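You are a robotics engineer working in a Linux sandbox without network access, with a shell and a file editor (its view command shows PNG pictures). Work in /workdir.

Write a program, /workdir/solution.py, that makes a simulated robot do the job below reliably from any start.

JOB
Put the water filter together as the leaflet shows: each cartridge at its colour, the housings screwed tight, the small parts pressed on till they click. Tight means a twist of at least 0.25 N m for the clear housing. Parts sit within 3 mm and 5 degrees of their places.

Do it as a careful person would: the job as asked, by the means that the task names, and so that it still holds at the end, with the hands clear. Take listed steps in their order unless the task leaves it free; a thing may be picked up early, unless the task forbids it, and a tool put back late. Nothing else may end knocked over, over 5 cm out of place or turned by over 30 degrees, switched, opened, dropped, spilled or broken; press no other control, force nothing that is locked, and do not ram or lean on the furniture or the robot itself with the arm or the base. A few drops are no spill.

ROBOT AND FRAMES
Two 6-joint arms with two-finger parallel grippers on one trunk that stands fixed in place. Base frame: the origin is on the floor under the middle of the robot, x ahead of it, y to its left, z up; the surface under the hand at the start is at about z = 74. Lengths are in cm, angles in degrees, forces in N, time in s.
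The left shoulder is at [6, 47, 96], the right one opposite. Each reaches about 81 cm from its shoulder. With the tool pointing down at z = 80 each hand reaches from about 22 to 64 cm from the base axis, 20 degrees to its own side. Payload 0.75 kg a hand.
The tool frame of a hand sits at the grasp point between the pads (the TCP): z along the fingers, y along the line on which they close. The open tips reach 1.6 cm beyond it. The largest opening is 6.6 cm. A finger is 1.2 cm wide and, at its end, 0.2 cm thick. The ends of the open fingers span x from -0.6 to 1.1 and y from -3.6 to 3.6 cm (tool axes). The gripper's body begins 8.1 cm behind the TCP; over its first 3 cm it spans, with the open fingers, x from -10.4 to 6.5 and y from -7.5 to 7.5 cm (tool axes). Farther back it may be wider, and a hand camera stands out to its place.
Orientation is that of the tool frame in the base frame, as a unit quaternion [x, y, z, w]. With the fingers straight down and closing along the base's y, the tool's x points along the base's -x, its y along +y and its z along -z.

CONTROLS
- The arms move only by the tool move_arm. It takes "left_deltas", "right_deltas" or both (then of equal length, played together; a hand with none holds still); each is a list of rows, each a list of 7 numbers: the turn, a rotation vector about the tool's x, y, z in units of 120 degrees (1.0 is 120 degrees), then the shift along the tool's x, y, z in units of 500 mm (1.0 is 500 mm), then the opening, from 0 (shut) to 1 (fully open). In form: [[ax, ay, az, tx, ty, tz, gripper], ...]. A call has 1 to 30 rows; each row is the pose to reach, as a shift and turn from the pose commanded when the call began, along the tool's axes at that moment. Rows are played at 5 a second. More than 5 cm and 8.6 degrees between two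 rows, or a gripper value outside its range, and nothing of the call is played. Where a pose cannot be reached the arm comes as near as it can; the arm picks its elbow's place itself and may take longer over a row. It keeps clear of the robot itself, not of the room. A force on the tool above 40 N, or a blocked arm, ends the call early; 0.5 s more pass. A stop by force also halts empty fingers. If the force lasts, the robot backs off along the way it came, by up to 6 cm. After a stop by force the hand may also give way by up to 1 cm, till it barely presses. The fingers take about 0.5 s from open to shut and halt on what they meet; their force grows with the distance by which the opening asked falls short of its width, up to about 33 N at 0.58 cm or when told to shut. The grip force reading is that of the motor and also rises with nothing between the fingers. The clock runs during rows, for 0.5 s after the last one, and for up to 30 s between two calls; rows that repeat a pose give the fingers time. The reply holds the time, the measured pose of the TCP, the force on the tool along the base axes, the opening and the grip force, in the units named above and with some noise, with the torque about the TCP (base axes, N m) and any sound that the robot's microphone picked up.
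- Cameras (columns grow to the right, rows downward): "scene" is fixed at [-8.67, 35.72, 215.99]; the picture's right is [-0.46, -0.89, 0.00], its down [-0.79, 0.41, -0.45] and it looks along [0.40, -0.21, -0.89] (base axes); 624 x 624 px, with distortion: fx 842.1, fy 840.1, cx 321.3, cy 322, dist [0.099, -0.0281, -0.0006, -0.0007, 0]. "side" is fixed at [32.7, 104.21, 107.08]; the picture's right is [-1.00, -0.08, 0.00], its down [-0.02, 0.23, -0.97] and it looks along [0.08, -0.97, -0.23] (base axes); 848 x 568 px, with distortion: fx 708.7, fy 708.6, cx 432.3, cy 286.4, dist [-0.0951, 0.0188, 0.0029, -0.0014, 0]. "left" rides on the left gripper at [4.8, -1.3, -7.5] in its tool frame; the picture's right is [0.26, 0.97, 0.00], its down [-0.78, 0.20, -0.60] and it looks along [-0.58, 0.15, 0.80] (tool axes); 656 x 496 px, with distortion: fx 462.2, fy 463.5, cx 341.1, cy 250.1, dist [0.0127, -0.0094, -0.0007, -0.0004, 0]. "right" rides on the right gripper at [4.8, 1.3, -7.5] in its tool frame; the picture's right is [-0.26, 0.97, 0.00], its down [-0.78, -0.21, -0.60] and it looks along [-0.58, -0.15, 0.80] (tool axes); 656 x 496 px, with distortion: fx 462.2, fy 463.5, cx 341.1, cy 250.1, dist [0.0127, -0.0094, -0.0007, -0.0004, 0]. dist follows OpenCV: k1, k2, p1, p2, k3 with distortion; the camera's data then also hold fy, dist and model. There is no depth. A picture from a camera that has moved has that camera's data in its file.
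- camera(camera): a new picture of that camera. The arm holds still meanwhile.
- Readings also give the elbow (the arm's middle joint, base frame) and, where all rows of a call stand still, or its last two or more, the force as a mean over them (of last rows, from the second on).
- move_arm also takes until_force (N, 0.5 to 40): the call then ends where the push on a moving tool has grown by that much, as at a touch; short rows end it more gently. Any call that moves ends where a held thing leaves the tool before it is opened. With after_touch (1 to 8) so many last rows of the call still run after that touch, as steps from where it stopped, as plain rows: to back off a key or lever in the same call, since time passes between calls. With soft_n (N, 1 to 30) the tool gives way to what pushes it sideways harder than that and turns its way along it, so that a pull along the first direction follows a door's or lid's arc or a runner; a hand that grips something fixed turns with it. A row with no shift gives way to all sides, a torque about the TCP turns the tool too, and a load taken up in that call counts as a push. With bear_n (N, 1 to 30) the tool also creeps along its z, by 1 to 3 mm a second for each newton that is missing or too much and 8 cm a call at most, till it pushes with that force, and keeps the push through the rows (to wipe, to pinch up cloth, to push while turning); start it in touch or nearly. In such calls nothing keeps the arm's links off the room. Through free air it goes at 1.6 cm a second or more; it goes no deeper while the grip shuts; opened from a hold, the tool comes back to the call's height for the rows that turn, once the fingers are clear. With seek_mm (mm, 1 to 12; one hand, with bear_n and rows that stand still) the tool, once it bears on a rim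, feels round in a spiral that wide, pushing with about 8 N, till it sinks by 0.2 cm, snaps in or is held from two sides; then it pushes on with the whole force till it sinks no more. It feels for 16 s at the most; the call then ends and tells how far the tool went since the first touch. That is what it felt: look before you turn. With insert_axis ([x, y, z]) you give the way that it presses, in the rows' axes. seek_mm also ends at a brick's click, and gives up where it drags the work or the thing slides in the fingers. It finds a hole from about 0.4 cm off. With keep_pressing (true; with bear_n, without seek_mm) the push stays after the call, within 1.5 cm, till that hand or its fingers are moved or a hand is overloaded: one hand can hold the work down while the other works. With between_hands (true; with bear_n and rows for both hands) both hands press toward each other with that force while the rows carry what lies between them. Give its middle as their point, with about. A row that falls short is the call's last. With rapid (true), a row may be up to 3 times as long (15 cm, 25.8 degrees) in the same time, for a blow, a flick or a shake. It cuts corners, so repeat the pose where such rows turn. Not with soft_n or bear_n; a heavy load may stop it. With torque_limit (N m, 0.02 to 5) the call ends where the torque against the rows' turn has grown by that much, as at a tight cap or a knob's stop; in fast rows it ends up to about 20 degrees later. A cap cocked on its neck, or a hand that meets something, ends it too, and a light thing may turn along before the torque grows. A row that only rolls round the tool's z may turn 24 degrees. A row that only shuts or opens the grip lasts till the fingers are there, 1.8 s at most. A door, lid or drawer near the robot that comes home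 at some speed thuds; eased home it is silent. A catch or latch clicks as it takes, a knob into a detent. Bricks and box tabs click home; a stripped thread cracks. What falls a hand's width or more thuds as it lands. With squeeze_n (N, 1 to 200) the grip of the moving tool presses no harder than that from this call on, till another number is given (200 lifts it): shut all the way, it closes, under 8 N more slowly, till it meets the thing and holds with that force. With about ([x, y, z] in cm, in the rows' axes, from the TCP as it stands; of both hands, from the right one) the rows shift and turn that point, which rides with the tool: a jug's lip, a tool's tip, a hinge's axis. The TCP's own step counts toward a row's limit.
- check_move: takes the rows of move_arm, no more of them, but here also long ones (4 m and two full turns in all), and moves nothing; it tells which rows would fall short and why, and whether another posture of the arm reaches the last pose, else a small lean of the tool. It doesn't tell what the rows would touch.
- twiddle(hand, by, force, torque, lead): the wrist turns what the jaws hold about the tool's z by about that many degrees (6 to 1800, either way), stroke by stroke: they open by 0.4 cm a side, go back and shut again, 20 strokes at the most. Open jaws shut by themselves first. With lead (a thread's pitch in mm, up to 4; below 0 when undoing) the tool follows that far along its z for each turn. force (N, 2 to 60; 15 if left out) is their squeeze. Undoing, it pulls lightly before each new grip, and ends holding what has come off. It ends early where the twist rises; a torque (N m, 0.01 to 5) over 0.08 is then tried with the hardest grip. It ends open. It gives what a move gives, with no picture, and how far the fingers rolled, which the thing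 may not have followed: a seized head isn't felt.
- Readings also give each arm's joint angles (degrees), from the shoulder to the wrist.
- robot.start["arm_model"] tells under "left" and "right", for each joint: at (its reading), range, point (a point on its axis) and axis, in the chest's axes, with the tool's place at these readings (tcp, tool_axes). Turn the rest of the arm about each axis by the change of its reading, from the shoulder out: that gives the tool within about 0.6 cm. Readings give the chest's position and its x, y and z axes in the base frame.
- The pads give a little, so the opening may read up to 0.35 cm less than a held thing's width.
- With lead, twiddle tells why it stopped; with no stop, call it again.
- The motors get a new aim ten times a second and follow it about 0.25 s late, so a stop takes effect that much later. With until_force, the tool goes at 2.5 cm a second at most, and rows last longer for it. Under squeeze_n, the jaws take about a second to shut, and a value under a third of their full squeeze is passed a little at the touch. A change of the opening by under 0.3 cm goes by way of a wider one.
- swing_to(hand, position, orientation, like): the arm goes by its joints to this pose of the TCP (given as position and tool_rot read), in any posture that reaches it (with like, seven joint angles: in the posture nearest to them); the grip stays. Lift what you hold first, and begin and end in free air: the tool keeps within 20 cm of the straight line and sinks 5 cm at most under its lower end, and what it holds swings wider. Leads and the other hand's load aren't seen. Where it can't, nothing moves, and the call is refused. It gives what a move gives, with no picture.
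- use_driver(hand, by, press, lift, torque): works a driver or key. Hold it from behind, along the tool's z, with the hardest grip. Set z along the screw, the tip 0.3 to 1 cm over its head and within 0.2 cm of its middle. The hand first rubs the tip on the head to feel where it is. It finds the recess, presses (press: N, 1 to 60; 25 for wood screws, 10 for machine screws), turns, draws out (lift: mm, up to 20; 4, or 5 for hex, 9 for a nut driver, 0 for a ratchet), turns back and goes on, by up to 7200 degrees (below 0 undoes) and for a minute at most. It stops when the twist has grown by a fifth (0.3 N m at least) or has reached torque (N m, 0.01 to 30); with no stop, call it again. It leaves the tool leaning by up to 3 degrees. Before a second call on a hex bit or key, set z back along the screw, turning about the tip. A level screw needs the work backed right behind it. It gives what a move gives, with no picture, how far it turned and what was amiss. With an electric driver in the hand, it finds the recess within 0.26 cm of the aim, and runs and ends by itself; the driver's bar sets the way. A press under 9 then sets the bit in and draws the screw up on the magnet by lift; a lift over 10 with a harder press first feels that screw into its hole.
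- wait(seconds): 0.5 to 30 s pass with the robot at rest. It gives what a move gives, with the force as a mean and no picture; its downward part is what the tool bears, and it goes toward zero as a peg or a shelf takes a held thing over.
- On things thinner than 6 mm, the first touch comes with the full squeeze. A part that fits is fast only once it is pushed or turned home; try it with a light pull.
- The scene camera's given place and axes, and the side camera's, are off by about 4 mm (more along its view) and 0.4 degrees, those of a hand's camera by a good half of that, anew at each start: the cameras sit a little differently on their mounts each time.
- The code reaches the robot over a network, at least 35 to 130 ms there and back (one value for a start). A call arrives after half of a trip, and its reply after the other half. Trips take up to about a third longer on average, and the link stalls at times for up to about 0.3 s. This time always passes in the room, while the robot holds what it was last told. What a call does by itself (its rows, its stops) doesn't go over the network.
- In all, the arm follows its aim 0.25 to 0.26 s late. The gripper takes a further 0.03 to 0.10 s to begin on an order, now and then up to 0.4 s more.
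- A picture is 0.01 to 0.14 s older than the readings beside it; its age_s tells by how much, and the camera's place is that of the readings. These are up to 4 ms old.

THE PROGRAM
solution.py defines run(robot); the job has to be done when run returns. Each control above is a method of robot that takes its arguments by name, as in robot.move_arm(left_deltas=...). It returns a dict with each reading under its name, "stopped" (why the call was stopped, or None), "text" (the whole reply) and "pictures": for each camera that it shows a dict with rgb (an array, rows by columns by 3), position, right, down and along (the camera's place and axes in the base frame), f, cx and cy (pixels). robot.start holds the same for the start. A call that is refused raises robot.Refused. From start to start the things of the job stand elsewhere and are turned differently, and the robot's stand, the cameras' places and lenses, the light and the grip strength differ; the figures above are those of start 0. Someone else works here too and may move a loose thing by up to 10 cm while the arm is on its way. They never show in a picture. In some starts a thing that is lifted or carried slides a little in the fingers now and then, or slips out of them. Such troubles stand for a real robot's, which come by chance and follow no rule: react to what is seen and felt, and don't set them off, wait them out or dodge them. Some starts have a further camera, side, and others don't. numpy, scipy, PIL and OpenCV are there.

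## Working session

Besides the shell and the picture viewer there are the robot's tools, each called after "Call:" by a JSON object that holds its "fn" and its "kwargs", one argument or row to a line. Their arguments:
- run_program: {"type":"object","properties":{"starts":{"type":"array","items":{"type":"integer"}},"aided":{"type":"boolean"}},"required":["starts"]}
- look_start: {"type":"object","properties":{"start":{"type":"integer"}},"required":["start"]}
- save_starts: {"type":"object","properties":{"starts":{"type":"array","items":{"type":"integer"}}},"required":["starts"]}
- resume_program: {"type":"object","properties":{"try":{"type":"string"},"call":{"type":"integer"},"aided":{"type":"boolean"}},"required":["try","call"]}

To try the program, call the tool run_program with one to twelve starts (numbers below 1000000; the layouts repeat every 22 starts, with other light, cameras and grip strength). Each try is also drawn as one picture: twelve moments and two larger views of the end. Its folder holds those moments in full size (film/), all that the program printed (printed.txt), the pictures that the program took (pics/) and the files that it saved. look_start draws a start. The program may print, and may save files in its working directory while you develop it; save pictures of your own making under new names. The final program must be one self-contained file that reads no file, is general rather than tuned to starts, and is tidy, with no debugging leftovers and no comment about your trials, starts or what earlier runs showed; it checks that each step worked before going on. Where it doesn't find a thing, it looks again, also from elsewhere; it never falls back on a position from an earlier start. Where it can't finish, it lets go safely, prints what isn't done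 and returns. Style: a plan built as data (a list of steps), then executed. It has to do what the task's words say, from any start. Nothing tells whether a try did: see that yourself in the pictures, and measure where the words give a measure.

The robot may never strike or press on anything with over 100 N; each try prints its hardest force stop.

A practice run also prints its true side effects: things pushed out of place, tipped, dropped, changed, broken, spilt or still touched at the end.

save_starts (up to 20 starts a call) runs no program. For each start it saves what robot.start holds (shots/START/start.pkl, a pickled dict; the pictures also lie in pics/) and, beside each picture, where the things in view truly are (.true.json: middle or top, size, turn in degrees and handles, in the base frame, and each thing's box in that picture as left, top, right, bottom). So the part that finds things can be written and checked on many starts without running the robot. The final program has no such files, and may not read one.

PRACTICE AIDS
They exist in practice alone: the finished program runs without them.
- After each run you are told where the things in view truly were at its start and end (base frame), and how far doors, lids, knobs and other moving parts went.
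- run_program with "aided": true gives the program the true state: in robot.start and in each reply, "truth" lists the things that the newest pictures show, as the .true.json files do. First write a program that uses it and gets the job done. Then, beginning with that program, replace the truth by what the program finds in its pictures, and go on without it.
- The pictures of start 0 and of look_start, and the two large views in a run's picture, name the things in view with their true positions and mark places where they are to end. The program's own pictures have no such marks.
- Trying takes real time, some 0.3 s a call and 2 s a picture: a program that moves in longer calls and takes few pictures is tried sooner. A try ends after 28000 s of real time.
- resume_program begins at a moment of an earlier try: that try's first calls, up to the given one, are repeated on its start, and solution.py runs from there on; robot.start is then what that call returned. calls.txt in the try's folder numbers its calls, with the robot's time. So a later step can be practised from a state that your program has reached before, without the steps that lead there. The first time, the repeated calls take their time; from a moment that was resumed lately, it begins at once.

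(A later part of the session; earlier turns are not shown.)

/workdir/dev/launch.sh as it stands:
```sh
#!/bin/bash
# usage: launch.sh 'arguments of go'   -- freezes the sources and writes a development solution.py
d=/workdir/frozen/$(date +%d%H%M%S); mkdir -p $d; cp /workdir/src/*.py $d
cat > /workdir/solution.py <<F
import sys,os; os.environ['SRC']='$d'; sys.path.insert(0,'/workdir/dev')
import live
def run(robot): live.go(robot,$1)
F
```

View /workdir/pics/s.png

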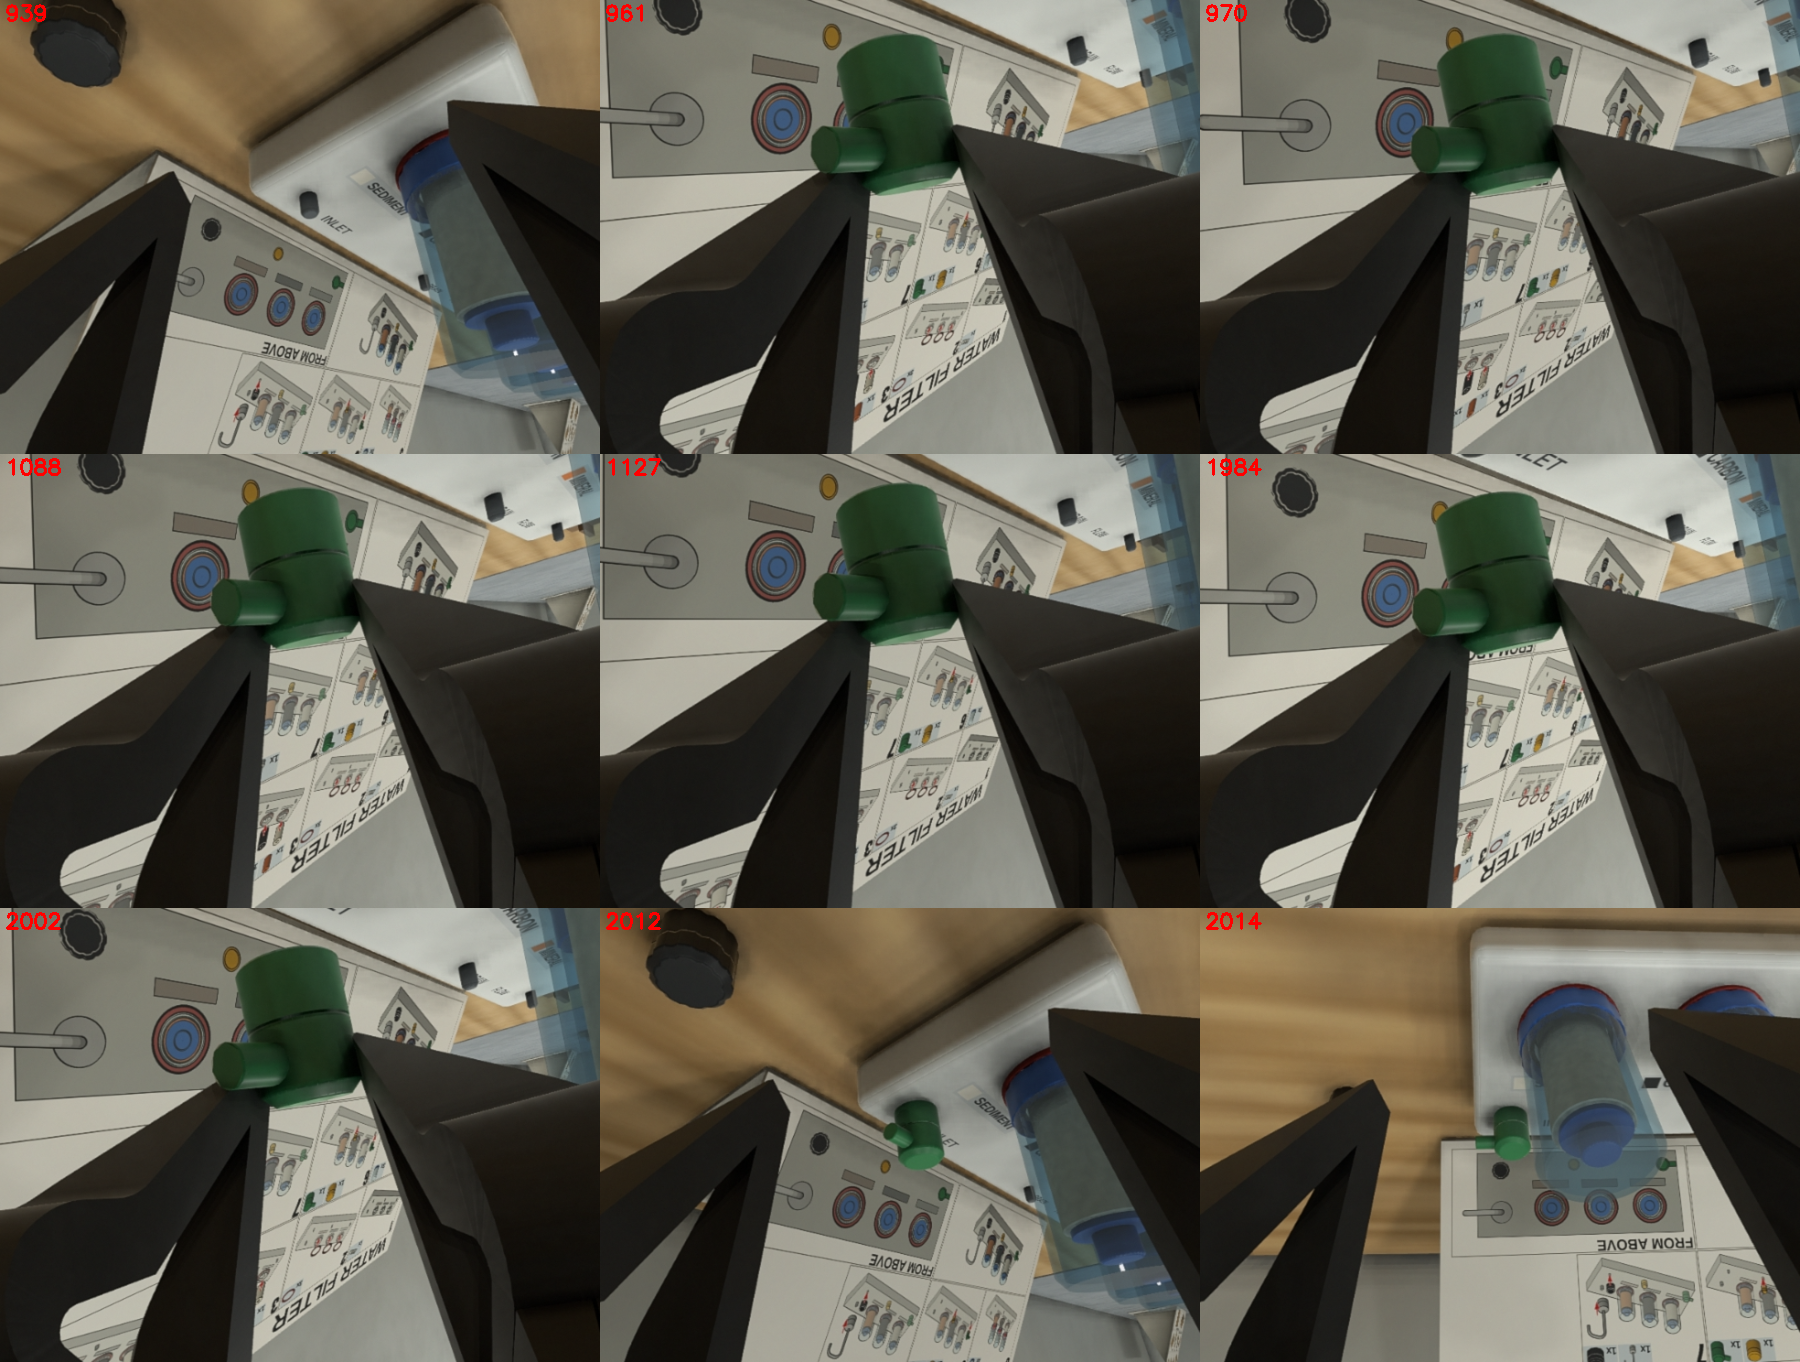

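```bash
cd /workdir && cat dev/live.py && dev/launch.sh "" && cat solution.py
```

```text
# development only: logging, pictures and checkpoints round the real program
import all as A
from all import *
from hook import *
import hook,traceback,resource
ST=dict(robot=None,n=0)
def fmt(x):
    if isinstance(x,(float,np.floating)): return f'{x:.2f}'
    if isinstance(x,np.ndarray): return '['+' '.join(fmt(v) for v in x)+']'
    if isinstance(x,(tuple,list)): return '('+' '.join(fmt(v) for v in x)+')'
    return str(x)
def note(*a): say(f"{ST['robot'].n:4d}",*map(fmt,a))
def shot(v,Ts,name=''):
    im=bright(v); n=ST['robot'].n
    for T in Ts:
        for p in v.project(outline(v,T,np.vstack(Ts),6)[0]): cv2.circle(im,tuple((p*8).round().astype(int)),6,(255,0,255),-1,cv2.LINE_AA,3)
    cv2.imwrite(f'v{v.call:04d}_{name}.jpg',im[::-1,::-1])
A.note,A.shot=note,shot
_look=Lookout.look
def look(s):
    v=_look(s); v.call=s.robot.n
    d={k:x for k,x in v.__dict__.items() if k not in('clear','rgb')}; d['png']=cv2.imencode('.png',v.rgb)[1]; d['held']=s.held; d['part']=s.part and s.part.name; d['hand']=s.arm.hand
    pickle.dump(d,open(f'w{v.call:04d}.pkl','wb')); return v
Lookout.look=look
_persist=A.persist
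def persist(f,action,tries=12):
    step=getattr(action,'args',[None])[0]
    if f.room: checkpoint(f.robot,(f,ST.get('plan')),f'{step and tuple(step)} mem={resource.getrusage(0).ru_maxrss//1000} cpu={time.process_time():.0f}')
    if step and ST.get('until') and ST['until'](step): raise SystemError('stop here')
    if step and f.robot.truth and ST.get('truth'): pass
    return _persist(f,action,tries)
A.persist=persist
_mp=A.shut_in
def shut_in(arms,room,plan):
    e=_mp(arms,room,plan); ST['plan']=e+[s for s in plan if s not in e]; note('early',[s.kind for s in e]); return e
A.shut_in=shut_in
def go(robot,until=None,resume=None,only=None):
    robot=ST['robot']=Spy(robot); ST['until']=until
    try:
        if resume:
            f,plan=restore(robot,*resume); ST['plan']=plan
            if plan is None:
                plan=make_plan(f.room,('white','black','orange')); persist(f,functools.partial(f.draw_base_near,plan[0])); shut_in(f.arms,f.room,plan); plan=ST['plan']
            for step in plan:
                if any(p.seat and p.step==step for p in f.room.parts) or only and not only(step): continue
                if step.kind in POSTS: persist(f,functools.partial(f.draw_base_near,step))
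                persist(f,functools.partial(f.fit,step))
            persist(f,f.park)
        else: A.run(robot)
    except BaseException as e: say(traceback.format_exc() if not isinstance(e,SystemError) else 'stopped'); print('ended by',repr(e))
    say(f'== end t={robot.t} real={time.time()-T0:.0f}')
import sys,os; os.environ['SRC']='/workdir/frozen/23003954'; sys.path.insert(0,'/workdir/dev')
import live
def run(robot): live.go(robot,)
```

Call:
{"fn": "run_program", "kwargs": {
  "starts": [156,178,200,222,157,179,201,159,181,203]
}}

```text
start 156: the program ran to its end; ended at 1874 s after 1107 calls; force stops 0; side effects: none; picture: runs/035_start156/film.png
truly, at the start (base frame, cm): filter base middle [60.6, 8.5, 76.7], turned 92.0 degrees; red seal middle [43.5, 42.7, 75.8], turned 95.0 degrees; sediment cartridge middle [38.2, 27.2, 77.9], turned -34.0 degrees; blue end cap middle [71.7, 38.2, 75.1], turned 18.0 degrees; red seal middle [52.5, 43.5, 75.8], turned 95.0 degrees; carbon cartridge middle [49.6, 30.6, 77.9], turned 111.0 degrees; blue end cap middle [44.8, 12.8, 75.2], turned -169.0 degrees; red seal middle [61.4, 44.3, 75.8], turned 95.0 degrees; mineral cartridge middle [60.6, 32.7, 77.9], turned 157.0 degrees; blue end cap middle [43.7, -16.2, 75.1], turned -64.0 degrees; clear housing middle [48.0, -25.5, 78.8], turned -67.0 degrees; clear housing middle [55.4, -14.3, 78.8], turned 92.0 degrees; clear housing middle [61.1, -24.8, 78.8], turned -169.0 degrees; swan neck spout middle [45.2, 2.5, 81.8], turned 134.0 degrees; flow knob middle [68.4, -18.2, 75.2], turned 112.0 degrees; green inlet elbow middle [44.2, -7.8, 75.5], turned 180.0 degrees
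truly, at the end (base frame, cm): filter base middle [58.8, 13.3, 76.7], turned 105.0 degrees; red seal middle [55.1, 17.5, 77.8], turned -27.0 degrees; sediment cartridge middle [59.3, 1.0, 81.5], turned -132.0 degrees; blue end cap middle [57.3, 9.2, 85.7], turned -10.0 degrees; red seal middle [59.4, 1.0, 77.8], turned 159.0 degrees; carbon cartridge middle [57.3, 9.2, 81.5], turned -18.0 degrees; blue end cap middle [55.2, 17.4, 85.7], turned -64.0 degrees; red seal middle [57.2, 9.3, 77.8], turned 150.0 degrees; mineral cartridge middle [55.2, 17.5, 81.5], turned 150.0 degrees; blue end cap middle [59.3, 1.0, 85.7], turned 70.0 degrees; clear housing middle [59.3, 1.0, 82.8], turned 59.0 degrees; clear housing middle [57.2, 9.3, 82.8], turned 169.0 degrees; clear housing middle [55.1, 17.5, 82.8], turned 156.0 degrees; swan neck spout middle [51.8, 27.8, 85.4], turned 106.0 degrees; flow knob middle [59.2, 27.4, 78.9], turned 57.0 degrees; green inlet elbow middle [67.1, -0.7, 79.2], turned 104.0 degrees

start 178: the program ran to its end; ended at 2490 s after 1398 calls; force stops 0; side effects: none; picture: runs/035_start178/film.png
truly, at the start (base frame, cm): filter base middle [60.6, 8.5, 76.7], turned 92.0 degrees; red seal middle [43.5, 42.7, 75.8], turned 95.0 degrees; sediment cartridge middle [38.2, 27.2, 77.9], turned -34.0 degrees; blue end cap middle [71.7, 38.2, 75.1], turned 18.0 degrees; red seal middle [52.5, 43.5, 75.8], turned 95.0 degrees; carbon cartridge middle [49.6, 30.6, 77.9], turned 111.0 degrees; blue end cap middle [44.8, 12.8, 75.2], turned -169.0 degrees; red seal middle [61.4, 44.3, 75.8], turned 95.0 degrees; mineral cartridge middle [60.6, 32.7, 77.9], turned 157.0 degrees; blue end cap middle [43.7, -16.2, 75.1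], turned -64.0 degrees; clear housing middle [48.0, -25.5, 78.8], turned -67.0 degrees; clear housing middle [55.4, -14.3, 78.8], turned 92.0 degrees; clear housing middle [61.1, -24.8, 78.8], turned -169.0 degrees; swan neck spout middle [45.2, 2.5, 81.8], turned 134.0 degrees; flow knob middle [68.4, -18.2, 75.2], turned 112.0 degrees; green inlet elbow middle [44.2, -7.8, 75.5], turned 180.0 degrees
truly, at the end (base frame, cm): filter base middle [58.4, 16.4, 76.7], turned 105.0 degrees; red seal middle [54.6, 20.6, 77.8], turned -8.0 degrees; sediment cartridge middle [59.0, 4.2, 81.5], turned -130.0 degrees; blue end cap middle [57.0, 12.3, 85.7], turned -10.0 degrees; red seal middle [59.0, 4.1, 77.8], turned -2.0 degrees; carbon cartridge middle [56.9, 12.4, 81.5], turned -17.0 degrees; blue end cap middle [54.8, 20.6, 85.7], turned -57.0 degrees; red seal middle [56.8, 12.4, 77.8], turned 150.0 degrees; mineral cartridge middle [54.8, 20.6, 81.5], turned 149.0 degrees; blue end cap middle [59.0, 4.1, 85.7], turned 72.0 degrees; clear housing middle [59.0, 4.1, 82.8], turned 65.0 degrees; clear housing middle [56.8, 12.4, 82.8], turned 169.0 degrees; clear housing middle [54.7, 20.6, 82.8], turned 152.0 degrees; swan neck spout middle [51.4, 30.9, 85.4], turned 106.0 degrees; flow knob middle [58.9, 30.4, 78.9], turned 56.0 degrees; green inlet elbow middle [66.7, 2.4, 79.2], turned 105.0 degrees
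Trying again: the green elbow sits amiss.
Trying again: something has been moved.
Trying again: there is no clear way.

start 200: the program ran to its end; ended at 2325 s after 1067 calls; force stops 0; side effects: none; picture: runs/035_start200/film.png
truly, at the start (base frame, cm): filter base middle [60.6, 8.5, 76.7], turned 92.0 degrees; red seal middle [43.5, 42.8, 75.8], turned 95.0 degrees; sediment cartridge middle [38.2, 27.2, 77.9], turned -34.0 degrees; blue end cap middle [71.7, 38.2, 75.1], turned 19.0 degrees; red seal middle [52.4, 43.5, 75.8], turned 95.0 degrees; carbon cartridge middle [49.5, 30.6, 77.9], turned 111.0 degrees; blue end cap middle [44.8, 12.8, 75.2], turned -169.0 degrees; red seal middle [61.4, 44.3, 75.8], turned 95.0 degrees; mineral cartridge middle [60.6, 32.7, 77.9], turned 157.0 degrees; blue end cap middle [43.7, -16.2, 75.1], turned -64.0 degrees; clear housing middle [48.0, -25.5, 78.8], turned -67.0 degrees; clear housing middle [55.4, -14.3, 78.8], turned 92.0 degrees; clear housing middle [61.1, -24.8, 78.8], turned -169.0 degrees; swan neck spout middle [45.2, 2.5, 81.8], turned 134.0 degrees; flow knob middle [68.4, -18.2, 75.2], turned 112.0 degrees; green inlet elbow middle [44.2, -7.8, 75.5], turned 180.0 degrees
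truly, at the end (base frame, cm): filter base middle [60.7, 8.4, 76.7], turned 93.0 degrees; red seal middle [58.0, 13.3, 77.8], turned -14.0 degrees; sediment cartridge middle [58.7, -3.7, 81.5], turned -149.0 degrees; blue end cap middle [58.3, 4.9, 85.7], turned -19.0 degrees; red seal middle [58.8, -3.7, 77.8], turned 45.0 degrees; carbon cartridge middle [58.3, 4.8, 81.5], turned -27.0 degrees; blue end cap middle [57.9, 13.4, 85.7], turned -69.0 degrees; red seal middle [58.4, 4.8, 77.8], turned 146.0 degrees; mineral cartridge middle [57.9, 13.3, 81.5], turned 141.0 degrees; blue end cap middle [58.7, -3.7, 85.7], turned 165.0 degrees; clear housing middle [32.8, -64.0, 76.9], turned -87.0 degrees; clear housing middle [58.4, 4.8, 82.8], turned 54.0 degrees; clear housing middle [58.8, -3.7, 82.8], turned -80.0 degrees; swan neck spout middle [45.2, 2.5, 81.8], turned 134.0 degrees; flow knob middle [68.4, -18.2, 75.2], turned 112.0 degrees; green inlet elbow middle [44.2, -7.8, 75.5], turned 180.0 degrees
Trying again: the arm was stopped.
Trying again: the clear housing is not where it was.
Trying again: the arm was stopped.
Trying again: something has been moved.
Trying again: the arm was stopped.
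Trying again: no hand can bring the clear housing there.
Trying again: the clear housing is not where it was.
Trying again: the clear housing is not where it was.
Trying again: no hand can bring the clear housing there.
Trying again: no hand can bring the clear housing there.
Trying again: no hand can bring the clear housing there.
Trying again: no hand can bring the clear housing there.
Trying again: no hand can bring the clear housing there.
Trying again: the clear housing is not where it was.
Trying again: the clear housing is not where it was.
Trying again: the clear housing is not where it was.
Giving up: it failed too often. Not done: clear housing, green elbow, yellow drain cap, black knob, chrome spout

start 222: the program ran to its end; ended at 1821 s after 1091 calls; force stops 0; side effects: none; picture: runs/035_start222/film.png
truly, at the start (base frame, cm): filter base middle [60.6, 8.5, 76.7], turned 92.0 degrees; red seal middle [43.5, 42.7, 75.8], turned 95.0 degrees; sediment cartridge middle [38.2, 27.2, 77.9], turned -34.0 degrees; blue end cap middle [71.7, 38.2, 75.1], turned 18.0 degrees; red seal middle [52.5, 43.5, 75.8], turned 95.0 degrees; carbon cartridge middle [49.6, 30.6, 77.9], turned 111.0 degrees; blue end cap middle [44.8, 12.8, 75.2], turned -169.0 degrees; red seal middle [61.4, 44.3, 75.8], turned 95.0 degrees; mineral cartridge middle [60.6, 32.7, 77.9], turned 157.0 degrees; blue end cap middle [43.7, -16.2, 75.1], turned -64.0 degrees; clear housing middle [48.0, -25.5, 78.8], turned -67.0 degrees; clear housing middle [55.4, -14.3, 78.8], turned 92.0 degrees; clear housing middle [61.1, -24.8, 78.8], turned -169.0 degrees; swan neck spout middle [45.2, 2.5, 81.8], turned 134.0 degrees; flow knob middle [68.4,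 -18.2, 75.2], turned 112.0 degrees; green inlet elbow middle [44.2, -7.8, 75.5], turned 180.0 degrees
truly, at the end (base frame, cm): filter base middle [58.4, 14.7, 76.7], turned 106.0 degrees; red seal middle [54.7, 18.9, 77.8], turned 47.0 degrees; sediment cartridge middle [59.3, 2.5, 81.5], turned -131.0 degrees; blue end cap middle [57.1, 10.6, 85.7], turned -14.0 degrees; red seal middle [59.2, 2.6, 77.8], turned 42.0 degrees; carbon cartridge middle [57.0, 10.6, 81.5], turned -18.0 degrees; blue end cap middle [54.8, 18.8, 85.7], turned -43.0 degrees; red seal middle [57.0, 10.8, 77.8], turned 154.0 degrees; mineral cartridge middle [54.8, 18.8, 81.5], turned 149.0 degrees; blue end cap middle [59.3, 2.4, 85.7], turned 71.0 degrees; clear housing middle [59.2, 2.5, 82.8], turned 29.0 degrees; clear housing middle [57.0, 10.7, 82.8], turned 172.0 degrees; clear housing middle [54.7, 18.8, 82.8], turned 152.0 degrees; swan neck spout middle [51.3, 29.1, 85.4], turned 106.0 degrees; flow knob middle [58.6, 28.8, 78.9], turned 57.0 degrees; green inlet elbow middle [67.1, 0.9, 79.2], turned 107.0 degrees
Trying again: the arm was stopped.

start 157: the program ran to its end; ended at 1893 s after 1131 calls; force stops 0; side effects: none; picture: runs/035_start157/film.png
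truly, at the start (base frame, cm): filter base middle [60.0, 10.2, 76.7], turned 88.0 degrees; red seal middle [47.9, 45.4, 75.8], turned 99.0 degrees; sediment cartridge middle [35.6, 22.1, 77.9], turned 91.0 degrees; blue end cap middle [48.1, -4.2, 75.1], turned 84.0 degrees; red seal middle [56.8, 46.8, 75.8], turned 99.0 degrees; carbon cartridge middle [51.4, 32.0, 77.9], turned 90.0 degrees; blue end cap middle [41.2, 30.6, 75.1], turned 130.0 degrees; red seal middle [65.6, 48.3, 75.8], turned 99.0 degrees; mineral cartridge middle [61.7, 32.7, 77.9], turned 73.0 degrees; blue end cap middle [39.7, 3.5, 75.1], turned 116.0 degrees; clear housing middle [34.4, -16.4, 78.8], turned 87.0 degrees; clear housing middle [53.7, -14.9, 78.8], turned 97.0 degrees; clear housing middle [65.6, -25.5, 78.8], turned -40.0 degrees; swan neck spout middle [67.2, -14.5, 81.8], turned -116.0 degrees; flow knob middle [41.2, -3.2, 75.2], turned -112.0 degrees; green inlet elbow middle [37.9, 11.8, 75.5], turned 75.0 degrees
truly, at the end (base frame, cm): filter base middle [56.0, 13.8, 76.7], turned 100.0 degrees; red seal middle [55.7, 1.6, 77.8], turned 160.0 degrees; sediment cartridge middle [55.7, 1.5, 81.5], turned 12.0 degrees; blue end cap middle [54.3, 9.9, 85.7], turned 103.0 degrees; red seal middle [52.8, 18.3, 77.8], turned -134.0 degrees; carbon cartridge middle [54.3, 9.9, 81.5], turned -31.0 degrees; blue end cap middle [52.8, 18.2, 85.7], turned 30.0 degrees; red seal middle [54.2, 9.9, 77.8], turned 149.0 degrees; mineral cartridge middle [52.8, 18.2, 81.5], turned 63.0 degrees; blue end cap middle [55.7, 1.5, 85.7], turned 97.0 degrees; clear housing middle [55.6, 1.5, 82.8], turned -28.0 degrees; clear housing middle [54.2, 9.9, 82.8], turned -169.0 degrees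; clear housing middle [52.7, 18.3, 82.8], turned 52.0 degrees; swan neck spout middle [50.4, 28.9, 85.4], turned 99.0 degrees; flow knob middle [57.7, 27.8, 78.9], turned -113.0 degrees; green inlet elbow middle [63.3, -0.8, 79.2], turned 101.0 degrees

start 179: the program ran to its end; ended at 1865 s after 1064 calls; force stops 0; side effects: none; picture: runs/035_start179/film.png
truly, at the start (base frame, cm): filter base middle [60.0, 10.2, 76.7], turned 88.0 degrees; red seal middle [47.9, 45.4, 75.8], turned 99.0 degrees; sediment cartridge middle [35.6, 22.1, 77.9], turned 91.0 degrees; blue end cap middle [48.1, -4.3, 75.1], turned 84.0 degrees; red seal middle [56.8, 46.8, 75.8], turned 99.0 degrees; carbon cartridge middle [51.4, 32.0, 77.9], turned 90.0 degrees; blue end cap middle [41.3, 30.6, 75.1], turned 130.0 degrees; red seal middle [65.7, 48.2, 75.8], turned 99.0 degrees; mineral cartridge middle [61.7, 32.7, 77.9], turned 73.0 degrees; blue end cap middle [39.7, 3.5, 75.1], turned 116.0 degrees; clear housing middle [34.4, -16.4, 78.8], turned 86.0 degrees; clear housing middle [53.7, -15.0, 78.8], turned 97.0 degrees; clear housing middle [65.6, -25.5, 78.8], turned -40.0 degrees; swan neck spout middle [67.2, -14.6, 81.8], turned -116.0 degrees; flow knob middle [41.2, -3.2, 75.2], turned -112.0 degrees; green inlet elbow middle [37.9, 11.8, 75.5], turned 75.0 degrees
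truly, at the end (base frame, cm): filter base middle [56.2, 14.6, 76.7], turned 98.0 degrees; red seal middle [53.1, 19.1, 77.8], turned -22.0 degrees; sediment cartridge middle [55.6, 2.3, 81.5], turned 12.0 degrees; blue end cap middle [54.4, 10.7, 85.7], turned 102.0 degrees; red seal middle [55.5, 2.3, 77.8], turned 165.0 degrees; carbon cartridge middle [54.4, 10.7, 81.5], turned -34.0 degrees; blue end cap middle [53.1, 19.0, 85.7], turned 38.0 degrees; red seal middle [54.3, 10.8, 77.8], turned 131.0 degrees; mineral cartridge middle [53.1, 19.1, 81.5], turned 60.0 degrees; blue end cap middle [55.6, 2.3, 85.7], turned 94.0 degrees; clear housing middle [55.5, 2.3, 82.8], turned -32.0 degrees; clear housing middle [54.3, 10.7, 82.8], turned 39.0 degrees; clear housing middle [53.0, 19.1, 82.8], turned 43.0 degrees; swan neck spout middle [50.9, 29.8, 85.4], turned 99.0 degrees; flow knob middle [58.2, 28.5, 78.9], turned -114.0 degrees; green inlet elbow middle [63.1, -0.2, 79.2], turned 100.0 degrees
Trying again: the blue end cap is not where it was.

start 201: the program ran to its end; ended at 1731 s after 1026 calls; force stops 0; side effects: none; picture: runs/035_start201/film.png
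truly, at the start (base frame, cm): filter base middle [60.0, 10.2, 76.7], turned 88.0 degrees; red seal middle [47.9, 45.4, 75.8], turned 99.0 degrees; sediment cartridge middle [35.6, 22.1, 77.9], turned 91.0 degrees; blue end cap middle [48.1, -4.3, 75.1], turned 84.0 degrees; red seal middle [56.8, 46.8, 75.8], turned 99.0 degrees; carbon cartridge middle [51.4, 32.0, 77.9], turned 90.0 degrees; blue end cap middle [41.3, 30.6, 75.1], turned 130.0 degrees; red seal middle [65.7, 48.2, 75.8], turned 99.0 degrees; mineral cartridge middle [61.7, 32.7, 77.9], turned 73.0 degrees; blue end cap middle [39.7, 3.5, 75.1], turned 116.0 degrees; clear housing middle [34.4, -16.4, 78.8], turned 86.0 degrees; clear housing middle [53.7, -15.0, 78.8], turned 97.0 degrees; clear housing middle [65.6, -25.5, 78.8], turned -40.0 degrees; swan neck spout middle [67.2, -14.6, 81.8], turned -116.0 degrees; flow knob middle [41.2, -3.2, 75.2], turned -112.0 degrees; green inlet elbow middle [37.9, 11.8, 75.5], turned 75.0 degrees
truly, at the end (base frame, cm): filter base middle [57.0, 13.4, 76.7], turned 96.0 degrees; red seal middle [54.8, 9.7, 77.8], turned 166.0 degrees; sediment cartridge middle [55.8, 1.2, 81.5], turned 7.0 degrees; blue end cap middle [54.9, 9.6, 85.7], turned 100.0 degrees; red seal middle [55.8, 1.3, 77.8], turned 97.0 degrees; carbon cartridge middle [54.9, 9.7, 81.5], turned -35.0 degrees; blue end cap middle [54.1, 18.0, 85.7], turned 24.0 degrees; red seal middle [54.0, 18.1, 77.8], turned 15.0 degrees; mineral cartridge middle [54.0, 18.1, 81.5], turned 58.0 degrees; blue end cap middle [55.8, 1.1, 85.7], turned 90.0 degrees; clear housing middle [55.7, 1.3, 82.8], turned -80.0 degrees; clear housing middle [54.8, 9.7, 82.8], turned 36.0 degrees; clear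 housing middle [54.0, 18.1, 82.8], turned 49.0 degrees; swan neck spout middle [52.4, 28.9, 85.4], turned 95.0 degrees; flow knob middle [59.6, 27.2, 78.9], turned -146.0 degrees; green inlet elbow middle [63.1, -1.7, 79.2], turned 94.0 degrees
Trying again: the blue end cap is not where it was.
Trying again: the green elbow sits amiss.

start 159: the program ran to its end; ended at 2255 s after 1262 calls; force stops 0; side effects: none; picture: runs/035_start159/film.png
truly, at the start (base frame, cm): filter base middle [61.4, 11.6, 76.7], turned 91.0 degrees; red seal middle [54.9, 47.2, 75.8], turned 74.0 degrees; sediment cartridge middle [34.9, 26.8, 77.9], turned 93.0 degrees; blue end cap middle [42.7, 28.0, 75.2], turned -170.0 degrees; red seal middle [63.5, 44.7, 75.8], turned 74.0 degrees; carbon cartridge middle [55.4, 33.2, 77.9], turned -84.0 degrees; blue end cap middle [41.2, 43.0, 75.1], turned 160.0 degrees; red seal middle [72.1, 42.1, 75.8], turned 74.0 degrees; mineral cartridge middle [74.3, 33.6, 77.9], turned 116.0 degrees; blue end cap middle [46.9, -1.4, 75.1], turned 44.0 degrees; clear housing middle [45.9, -9.7, 78.8], turned 60.0 degrees; clear housing middle [61.0, -13.5, 78.8], turned 122.0 degrees; clear housing middle [53.3, -22.5, 78.8], turned 176.0 degrees; swan neck spout middle [39.2, -30.5, 81.8], turned 177.0 degrees; flow knob middle [35.1, 15.8, 75.2], turned 73.0 degrees; green inlet elbow middle [44.3, 6.0, 75.5], turned -84.0 degrees
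truly, at the end (base frame, cm): filter base middle [57.4, 11.4, 76.7], turned 101.0 degrees; red seal middle [57.3, -0.8, 77.8], turned 156.0 degrees; sediment cartridge middle [57.2, -0.7, 81.5], turned -163.0 degrees; blue end cap middle [57.3, -0.7, 85.7], turned 53.0 degrees; red seal middle [55.6, 7.5, 77.8], turned 125.0 degrees; carbon cartridge middle [55.7, 7.6, 81.5], turned 9.0 degrees; blue end cap middle [54.1, 15.9, 85.7], turned -110.0 degrees; red seal middle [54.0, 15.8, 77.8], turned 65.0 degrees; mineral cartridge middle [54.0, 15.9, 81.5], turned 76.0 degrees; blue end cap middle [55.7, 7.6, 85.7], turned 66.0 degrees; clear housing middle [57.2, -0.8, 82.8], turned 143.0 degrees; clear housing middle [55.6, 7.5, 82.8], turned 171.0 degrees; clear housing middle [53.9, 15.9, 82.8], turned -116.0 degrees; swan neck spout middle [51.3, 26.4, 85.4], turned 101.0 degrees; flow knob middle [58.7, 25.5, 78.9], turned -165.0 degrees; green inlet elbow middle [64.9, -3.0, 79.2], turned 100.0 degrees
Trying again: the part does not get to its seat.
Trying again: the green elbow sits amiss.

start 181: the program ran to its end; ended at 2084 s after 1179 calls; force stops 0; side effects: none; picture: runs/035_start181/film.png
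truly, at the start (base frame, cm): filter base middle [61.4, 11.6, 76.7], turned 91.0 degrees; red seal middle [54.9, 47.2, 75.8], turned 74.0 degrees; sediment cartridge middle [34.9, 26.8, 77.9], turned 93.0 degrees; blue end cap middle [42.7, 28.0, 75.2], turned -170.0 degrees; red seal middle [63.5, 44.7, 75.8], turned 74.0 degrees; carbon cartridge middle [55.4, 33.2, 77.9], turned -84.0 degrees; blue end cap middle [41.2, 43.0, 75.1], turned 160.0 degrees; red seal middle [72.1, 42.1, 75.8], turned 74.0 degrees; mineral cartridge middle [74.3, 33.6, 77.9], turned 116.0 degrees; blue end cap middle [46.9, -1.4, 75.1], turned 44.0 degrees; clear housing middle [45.9, -9.7, 78.8], turned 60.0 degrees; clear housing middle [61.0, -13.5, 78.8], turned 122.0 degrees; clear housing middle [53.3, -22.5, 78.8], turned 176.0 degrees; swan neck spout middle [39.2, -30.5, 81.8], turned 177.0 degrees; flow knob middle [35.1, 15.8, 75.2], turned 73.0 degrees; green inlet elbow middle [44.3, 6.0, 75.5], turned -84.0 degrees
truly, at the end (base frame, cm): filter base middle [55.9, 14.5, 76.7], turned 100.0 degrees; red seal middle [55.6, 2.3, 77.8], turned 164.0 degrees; sediment cartridge middle [55.7, 2.3, 81.5], turned -166.0 degrees; blue end cap middle [55.7, 2.2, 85.7], turned 49.0 degrees; red seal middle [52.6, 19.0, 77.8], turned 137.0 degrees; carbon cartridge middle [54.2, 10.6, 81.5], turned 7.0 degrees; blue end cap middle [52.7, 19.0, 85.7], turned -112.0 degrees; red seal middle [54.1, 10.7, 77.8], turned 56.0 degrees; mineral cartridge middle [52.7, 19.0, 81.5], turned 74.0 degrees; blue end cap middle [54.2, 10.6, 85.7], turned 64.0 degrees; clear housing middle [55.6, 2.3, 82.8], turned 143.0 degrees; clear housing middle [54.1, 10.7, 82.8], turned 156.0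 degrees; clear housing middle [52.6, 19.0, 82.8], turned -129.0 degrees; swan neck spout middle [50.2, 29.6, 85.4], turned 100.0 degrees; flow knob middle [57.5, 28.5, 78.9], turned -166.0 degrees; green inlet elbow middle [63.2, 0.0, 79.2], turned 101.0 degrees
Trying again: the arm was stopped.

start 203: the program ran to its end; ended at 2196 s after 1280 calls; force stops 0; side effects: none; picture: runs/035_start203/film.png
truly, at the start (base frame, cm): filter base middle [61.4, 11.6, 76.7], turned 91.0 degrees; red seal middle [54.9, 47.2, 75.8], turned 74.0 degrees; sediment cartridge middle [34.9, 26.8, 77.9], turned 93.0 degrees; blue end cap middle [42.7, 28.0, 75.2], turned -170.0 degrees; red seal middle [63.5, 44.7, 75.8], turned 74.0 degrees; carbon cartridge middle [55.4, 33.2, 77.9], turned -84.0 degrees; blue end cap middle [41.2, 43.0, 75.1], turned 160.0 degrees; red seal middle [72.1, 42.1, 75.8], turned 74.0 degrees; mineral cartridge middle [74.3, 33.6, 77.9], turned 116.0 degrees; blue end cap middle [46.9, -1.4, 75.1], turned 44.0 degrees; clear housing middle [45.9, -9.7, 78.8], turned 60.0 degrees; clear housing middle [61.0, -13.5, 78.8], turned 122.0 degrees; clear housing middle [53.3, -22.5, 78.8], turned 176.0 degrees; swan neck spout middle [39.2, -30.5, 81.8], turned 177.0 degrees; flow knob middle [35.1, 15.8, 75.2], turned 73.0 degrees; green inlet elbow middle [44.3, 6.0, 75.5], turned -84.0 degrees
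truly, at the end (base frame, cm): filter base middle [53.9, 15.5, 76.7], turned 94.0 degrees; red seal middle [52.3, 3.4, 77.8], turned 149.0 degrees; sediment cartridge middle [52.4, 3.3, 81.5], turned -170.0 degrees; blue end cap middle [51.8, 11.8, 85.7], turned 64.0 degrees; red seal middle [51.7, 11.9, 77.8], turned 118.0 degrees; carbon cartridge middle [51.8, 11.8, 81.5], turned 0.0 degrees; blue end cap middle [51.2, 20.2, 85.7], turned -119.0 degrees; red seal middle [51.1, 20.3, 77.8], turned 58.0 degrees; mineral cartridge middle [51.2, 20.3, 81.5], turned 96.0 degrees; blue end cap middle [52.4, 3.3, 85.7], turned 100.0 degrees; clear housing middle [52.3, 3.3, 82.8], turned 140.0 degrees; clear housing middle [51.7, 11.8, 82.8], turned 160.0 degrees; clear housing middle [51.1, 20.3, 82.8], turned 8.0 degrees; swan neck spout middle [49.8, 31.1, 85.4], turned 94.0 degrees; flow knob middle [56.9, 29.3, 78.9], turned -103.0 degrees; green inlet elbow middle [59.7, 0.3, 79.2], turned 95.0 degrees
Trying again: something has been moved.
Trying again: the green elbow sits amiss.
Trying again: something has been moved.
Trying again: a pose is out of reach.
```

```bash
cd /workdir && grep -n -E 'TROUBLE|pick|stopped|found|sought|locate|next stop' runs/035_start200/log.txt | sed -n '/housing/,$p' | cut -c1-230 | tail -110
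```

```text
112: 224 next stop 0.03 [57.93 5.20 77.77] True
121: 243 pick orange cartridge [60.35 33.12 74.03] left 5.20 26 350 0.01 True
122: 245 locate orange cartridge [-0.12 -0.03 -0.07] [-0.00 -0.00 0.00] 0.72 0.85 1.00
124: 249 locate orange cartridge [0.10 -0.02 -0.09] [-0.00 -0.00 0.00] 0.83 0.80 0.86
130: 255 next stop 0.00 [57.58 13.72 77.75] True
139: 273 pick blue end cap [43.53 -16.05 74.03] right 1.95 34 280 0.26 True
141: 280 locate blue end cap [-0.02 -0.08 -0.01] [-0.00 -0.00 0.00] 0.67 0.76 1.00
143: 284 locate blue end cap [0.14 0.00 -0.13] [0.00 -0.00 -0.00] 0.69 0.76 1.00
149: 294 next stop 5.36 [29.00 -14.00 74.03] False
152: 303 pick blue end cap [28.85 -13.78 74.03] right 1.95 34 140 0.32 True
153: 305 locate blue end cap [-0.06 0.01 -0.01] [-0.00 0.00 0.00] 0.88 0.83 1.00
155: 309 locate blue end cap [0.03 0.11 -0.12] [0.00 -0.00 -0.00] 0.82 0.81 1.00
161: 317 next stop 0.12 [58.31 -3.32 84.57] True
170: 332 pick blue end cap [71.22 38.55 74.03] left 1.95 34 0 0.07 True
172: 339 locate blue end cap [-0.03 0.04 -0.03] [0.00 0.00 0.00] 0.76 0.77 1.00
174: 343 locate blue end cap [0.19 -0.04 -0.14] [-0.00 0.00 0.00] 0.82 0.73 1.00
180: 349 next stop 0.00 [57.88 5.21 84.64] True
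189: 368 pick blue end cap [44.60 13.00 74.03] left 1.95 26 210 0.11 True
190: 370 locate blue end cap [-0.17 0.07 -0.00] [0.00 -0.00 -0.00] 0.26 0.56 1.00
192: 373 locate blue end cap [0.49 0.31 0.28] [-43.33 -20.82 168.01] 0.82 0.85 1.00
193: 374 pick blue end cap [45.09 13.31 74.31] left 1.95 26 60 0.01 True
194: 377 locate blue end cap [0.02 -0.01 -0.04] [0.39 -0.27 0.60] 0.79 0.85 1.00
196: 381 locate blue end cap [0.04 -0.02 -0.01] [-0.33 -0.91 0.80] 0.79 0.77 1.00
202: 387 next stop 0.00 [57.59 13.78 84.62] True
211: 404 pick clear housing [47.92 -25.32 74.03] right 7.20 41 280 0.42 True
213: 411 locate clear housing [-0.08 -0.04 -0.00] [-0.00 0.00 -0.00] 0.68 0.76 1.00
215: 415 locate clear housing [-0.01 -0.00 0.02] [-0.00 -0.00 -0.00] 0.50 0.05 0.65
216: 415 TROUBLE the clear housing is not where it was
217: 420 found clear housing 0.84 ([44.60 -31.80 74.03] [0.00 0.00 1.00] 0.00)
218: 420 pick clear housing [55.28 -14.13 74.03] right 7.20 41 330 0.50 True
219: 422 locate clear housing [0.00 0.02 0.01] [-0.00 0.00 -0.00] 0.71 0.74 1.00
221: 426 locate clear housing [0.03 0.02 0.00] [-0.00 0.00 -0.00] 0.68 0.55 0.59
227: 432 next stop 0.02 [58.35 -3.41 79.03] True
228:   [433 t=740.9] stopped in row 8 (right hand): the held thing left the tool; the commanded pose is now the measured one
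229: 433 TROUBLE the arm was stopped
230: 439 found clear housing 0.54 ([55.82 -14.30 76.90] [0.50 -0.87 0.00] -60.00)
231: 439 pick clear housing [60.88 -24.63 74.03] right 7.20 41 310 0.49 True
232: 441 locate clear housing [0.10 0.08 0.01] [0.00 0.00 0.00] 0.73 0.76 1.00
234: 445 locate clear housing [0.07 0.01 -0.01] [-0.00 0.00 0.00] 0.66 0.51 0.63
240: 451 next stop 0.01 [58.35 -3.41 79.03] True
269:   [555 t=991.9] stopped in row 11 (right hand): the torque grew by the amount asked; the commanded pose is now the measured one
271:   [560 t=999.4] stopped in row 3 (right hand): the torque grew by the amount asked; the commanded pose is now the measured one
276: 567 pick clear housing [44.60 -31.80 74.03] right 8.50 55 280 3.48 True
277: 573 locate clear housing [0.08 -0.06 -0.04] [0.00 0.00 0.00] 0.69 0.77 1.00
278: 574 TROUBLE something has been moved
279: 579 found clear housing 0.29 ([55.45 -12.55 74.03] [0.00 0.00 1.00] 0.00)
280: 579 pick clear housing [55.45 -12.55 74.03] right 8.50 55 100 3.54 True
282: 583 locate clear housing [0.55 -1.27 1.65] [-31.27 30.61 118.75] 0.62 0.73 1.00
283: 584 pick clear housing [56.00 -13.82 75.68] right 8.50 55 310 3.24 True
284: 588 locate clear housing [-0.02 -0.04 0.01] [-0.37 1.52 2.55] 0.63 0.61 1.00
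286: 592 locate clear housing [0.00 0.00 -0.01] [0.10 -0.70 -1.68] 0.58 0.46 0.50
292: 600 next stop 0.96 [58.14 5.01 79.01] True
325:   [728 t=1334.8] stopped in row 7 (left hand): the torque grew by the amount asked; the commanded pose is now the measured one
327:   [733 t=1341.2] stopped in row 3 (left hand): the torque grew by the amount asked; the commanded pose is now the measured one
332: 740 pick clear housing [44.68 -31.86 73.99] right 7.20 26 270 5.11 False
333: 746 locate clear housing [-0.00 -0.00 0.02] [0.00 0.00 0.00] 0.69 0.73 1.00
335: 750 locate clear housing [0.02 -0.00 0.00] [0.00 0.00 -0.00] 0.69 0.58 0.74
341: 758 next stop 5.04 [29.00 5.50 74.03] False
344: 768 pick clear housing [28.98 5.44 74.03] left 7.20 26 260 0.04 True
345: 771 locate clear housing [0.05 0.10 0.04] [-0.00 0.00 0.00] 0.69 0.74 1.00
347: 775 locate clear housing [-0.12 0.12 0.17] [-0.00 0.00 0.00] 0.70 0.70 0.76
353: 781 next stop 0.00 [57.68 13.59 79.15] True
354:   [782 t=1421.6] stopped in row 7 (left hand): the held thing left the tool; the commanded pose is now the measured one
355: 782 TROUBLE the arm was stopped
356: 788 found clear housing 0.29 ([48.15 -72.40 76.90] [1.00 0.00 0.00] 0.00)
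357: 788 pick clear housing [48.15 -72.40 76.90] left 7.20 0 0 inf False
359: 793 locate clear housing [11.64 -1.65 -2.45] [0.86 0.47 -179.43] 0.31 0.66 1.00
360: 793 TROUBLE no hand can bring the clear housing there
361: 798 pick clear housing [59.79 -74.05 74.45] left 7.20 0 0 inf False
363: 802 locate clear housing [-9.71 3.93 -2.52] [-21.84 -0.59 178.14] 0.26 0.56 1.00
364: 802 TROUBLE the clear housing is not where it was
365: 807 found clear housing 0.57 ([47.80 -72.40 76.90] [1.00 0.00 0.00] 0.00)
366: 807 pick clear housing [47.80 -72.40 76.90] left 7.20 0 0 inf False
368: 811 locate clear housing [12.04 -1.43 -2.10] [2.68 -2.84 -179.37] 0.29 0.64 1.00
369: 811 TROUBLE the clear housing is not where it was
370: 816 found clear housing 0.41 ([48.67 -70.51 76.90] [0.97 0.26 0.00] 15.00)
371: 816 pick clear housing [48.67 -70.51 76.90] left 7.20 0 0 inf False
373: 820 locate clear housing [11.10 -3.48 -2.35] [-0.38 4.41 165.50] 0.32 0.67 1.00
374: 820 TROUBLE no hand can bring the clear housing there
375: 825 pick clear housing [59.76 -73.99 74.56] left 7.20 0 0 inf False
377: 829 locate clear housing [-9.70 3.69 -2.62] [-19.51 4.79 178.17] 0.34 0.59 1.00
378: 829 TROUBLE no hand can bring the clear housing there
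379: 834 pick clear housing [50.06 -70.30 71.94] left 7.20 0 0 inf False
381: 838 locate clear housing [0.33 2.30 -0.12] [0.58 -6.47 0.85] 0.36 0.38 1.00
382: 838 TROUBLE no hand can bring the clear housing there
383: 843 pick clear housing [50.39 -68.00 71.81] left 7.20 0 0 inf False
385: 847 locate clear housing [0.09 -0.25 -0.13] [-0.57 -0.22 -1.01] 0.35 0.34 1.00
386: 847 TROUBLE no hand can bring the clear housing there
387: 852 pick clear housing [50.49 -68.25 71.68] left 7.20 0 0 inf False
389: 856 locate clear housing [0.35 0.84 0.07] [0.07 -7.78 -0.01] 0.31 0.33 1.00
390: 856 TROUBLE no hand can bring the clear housing there
391: 861 pick clear housing [50.84 -67.42 71.75] left 7.20 0 0 inf False
393: 865 locate clear housing [8.61 3.19 3.46] [44.35 -6.67 -172.63] 0.28 0.52 1.00
394: 865 TROUBLE the clear housing is not where it was
395: 870 found clear housing 0.43 ([48.32 -70.86 76.90] [0.97 0.26 0.00] 15.00)
396: 888 sought clear housing 0.21 ([54.40 -45.45 74.03] [0.00 0.00 1.00])
397: 907 sought clear housing 0.27 ([55.44 2.52 77.75] [0.00 0.00 1.00])
398: 933 sought clear housing 0.27 ([55.44 2.52 77.75] [0.00 0.00 1.00])
399: 960 sought clear housing 0.46 ([53.68 -64.25 76.90] [-0.00 -1.00 0.00])
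400: 960 pick clear housing [53.68 -64.25 76.90] left 7.20 0 0 inf False
402: 964 locate clear housing [-0.63 0.61 0.26] [-1.28 0.00 -0.22] 0.25 0.38 1.00
403: 964 TROUBLE the clear housing is not where it was
404: 969 found clear housing 0.51 ([48.15 -64.00 76.90] [1.00 0.00 0.00] 0.00)
405: 987 sought clear housing 0.21 ([54.40 -45.45 74.03] [0.00 0.00 1.00])
406:1006 sought clear housing 0.27 ([55.44 2.52 77.75] [0.00 0.00 1.00])
407:1032 sought clear housing 0.27 ([55.44 2.52 77.75] [0.00 0.00 1.00])
408:1059 sought clear housing 0.41 ([61.38 -72.38 76.90] [-1.00 0.00 0.00])
409:1059 pick clear housing [61.38 -72.38 76.90] left 7.20 0 0 inf False
411:1063 locate clear housing [-0.56 0.53 0.57] [0.02 0.99 -1.09] 0.19 0.42 1.00
412:1063 TROUBLE the clear housing is not where it was
```

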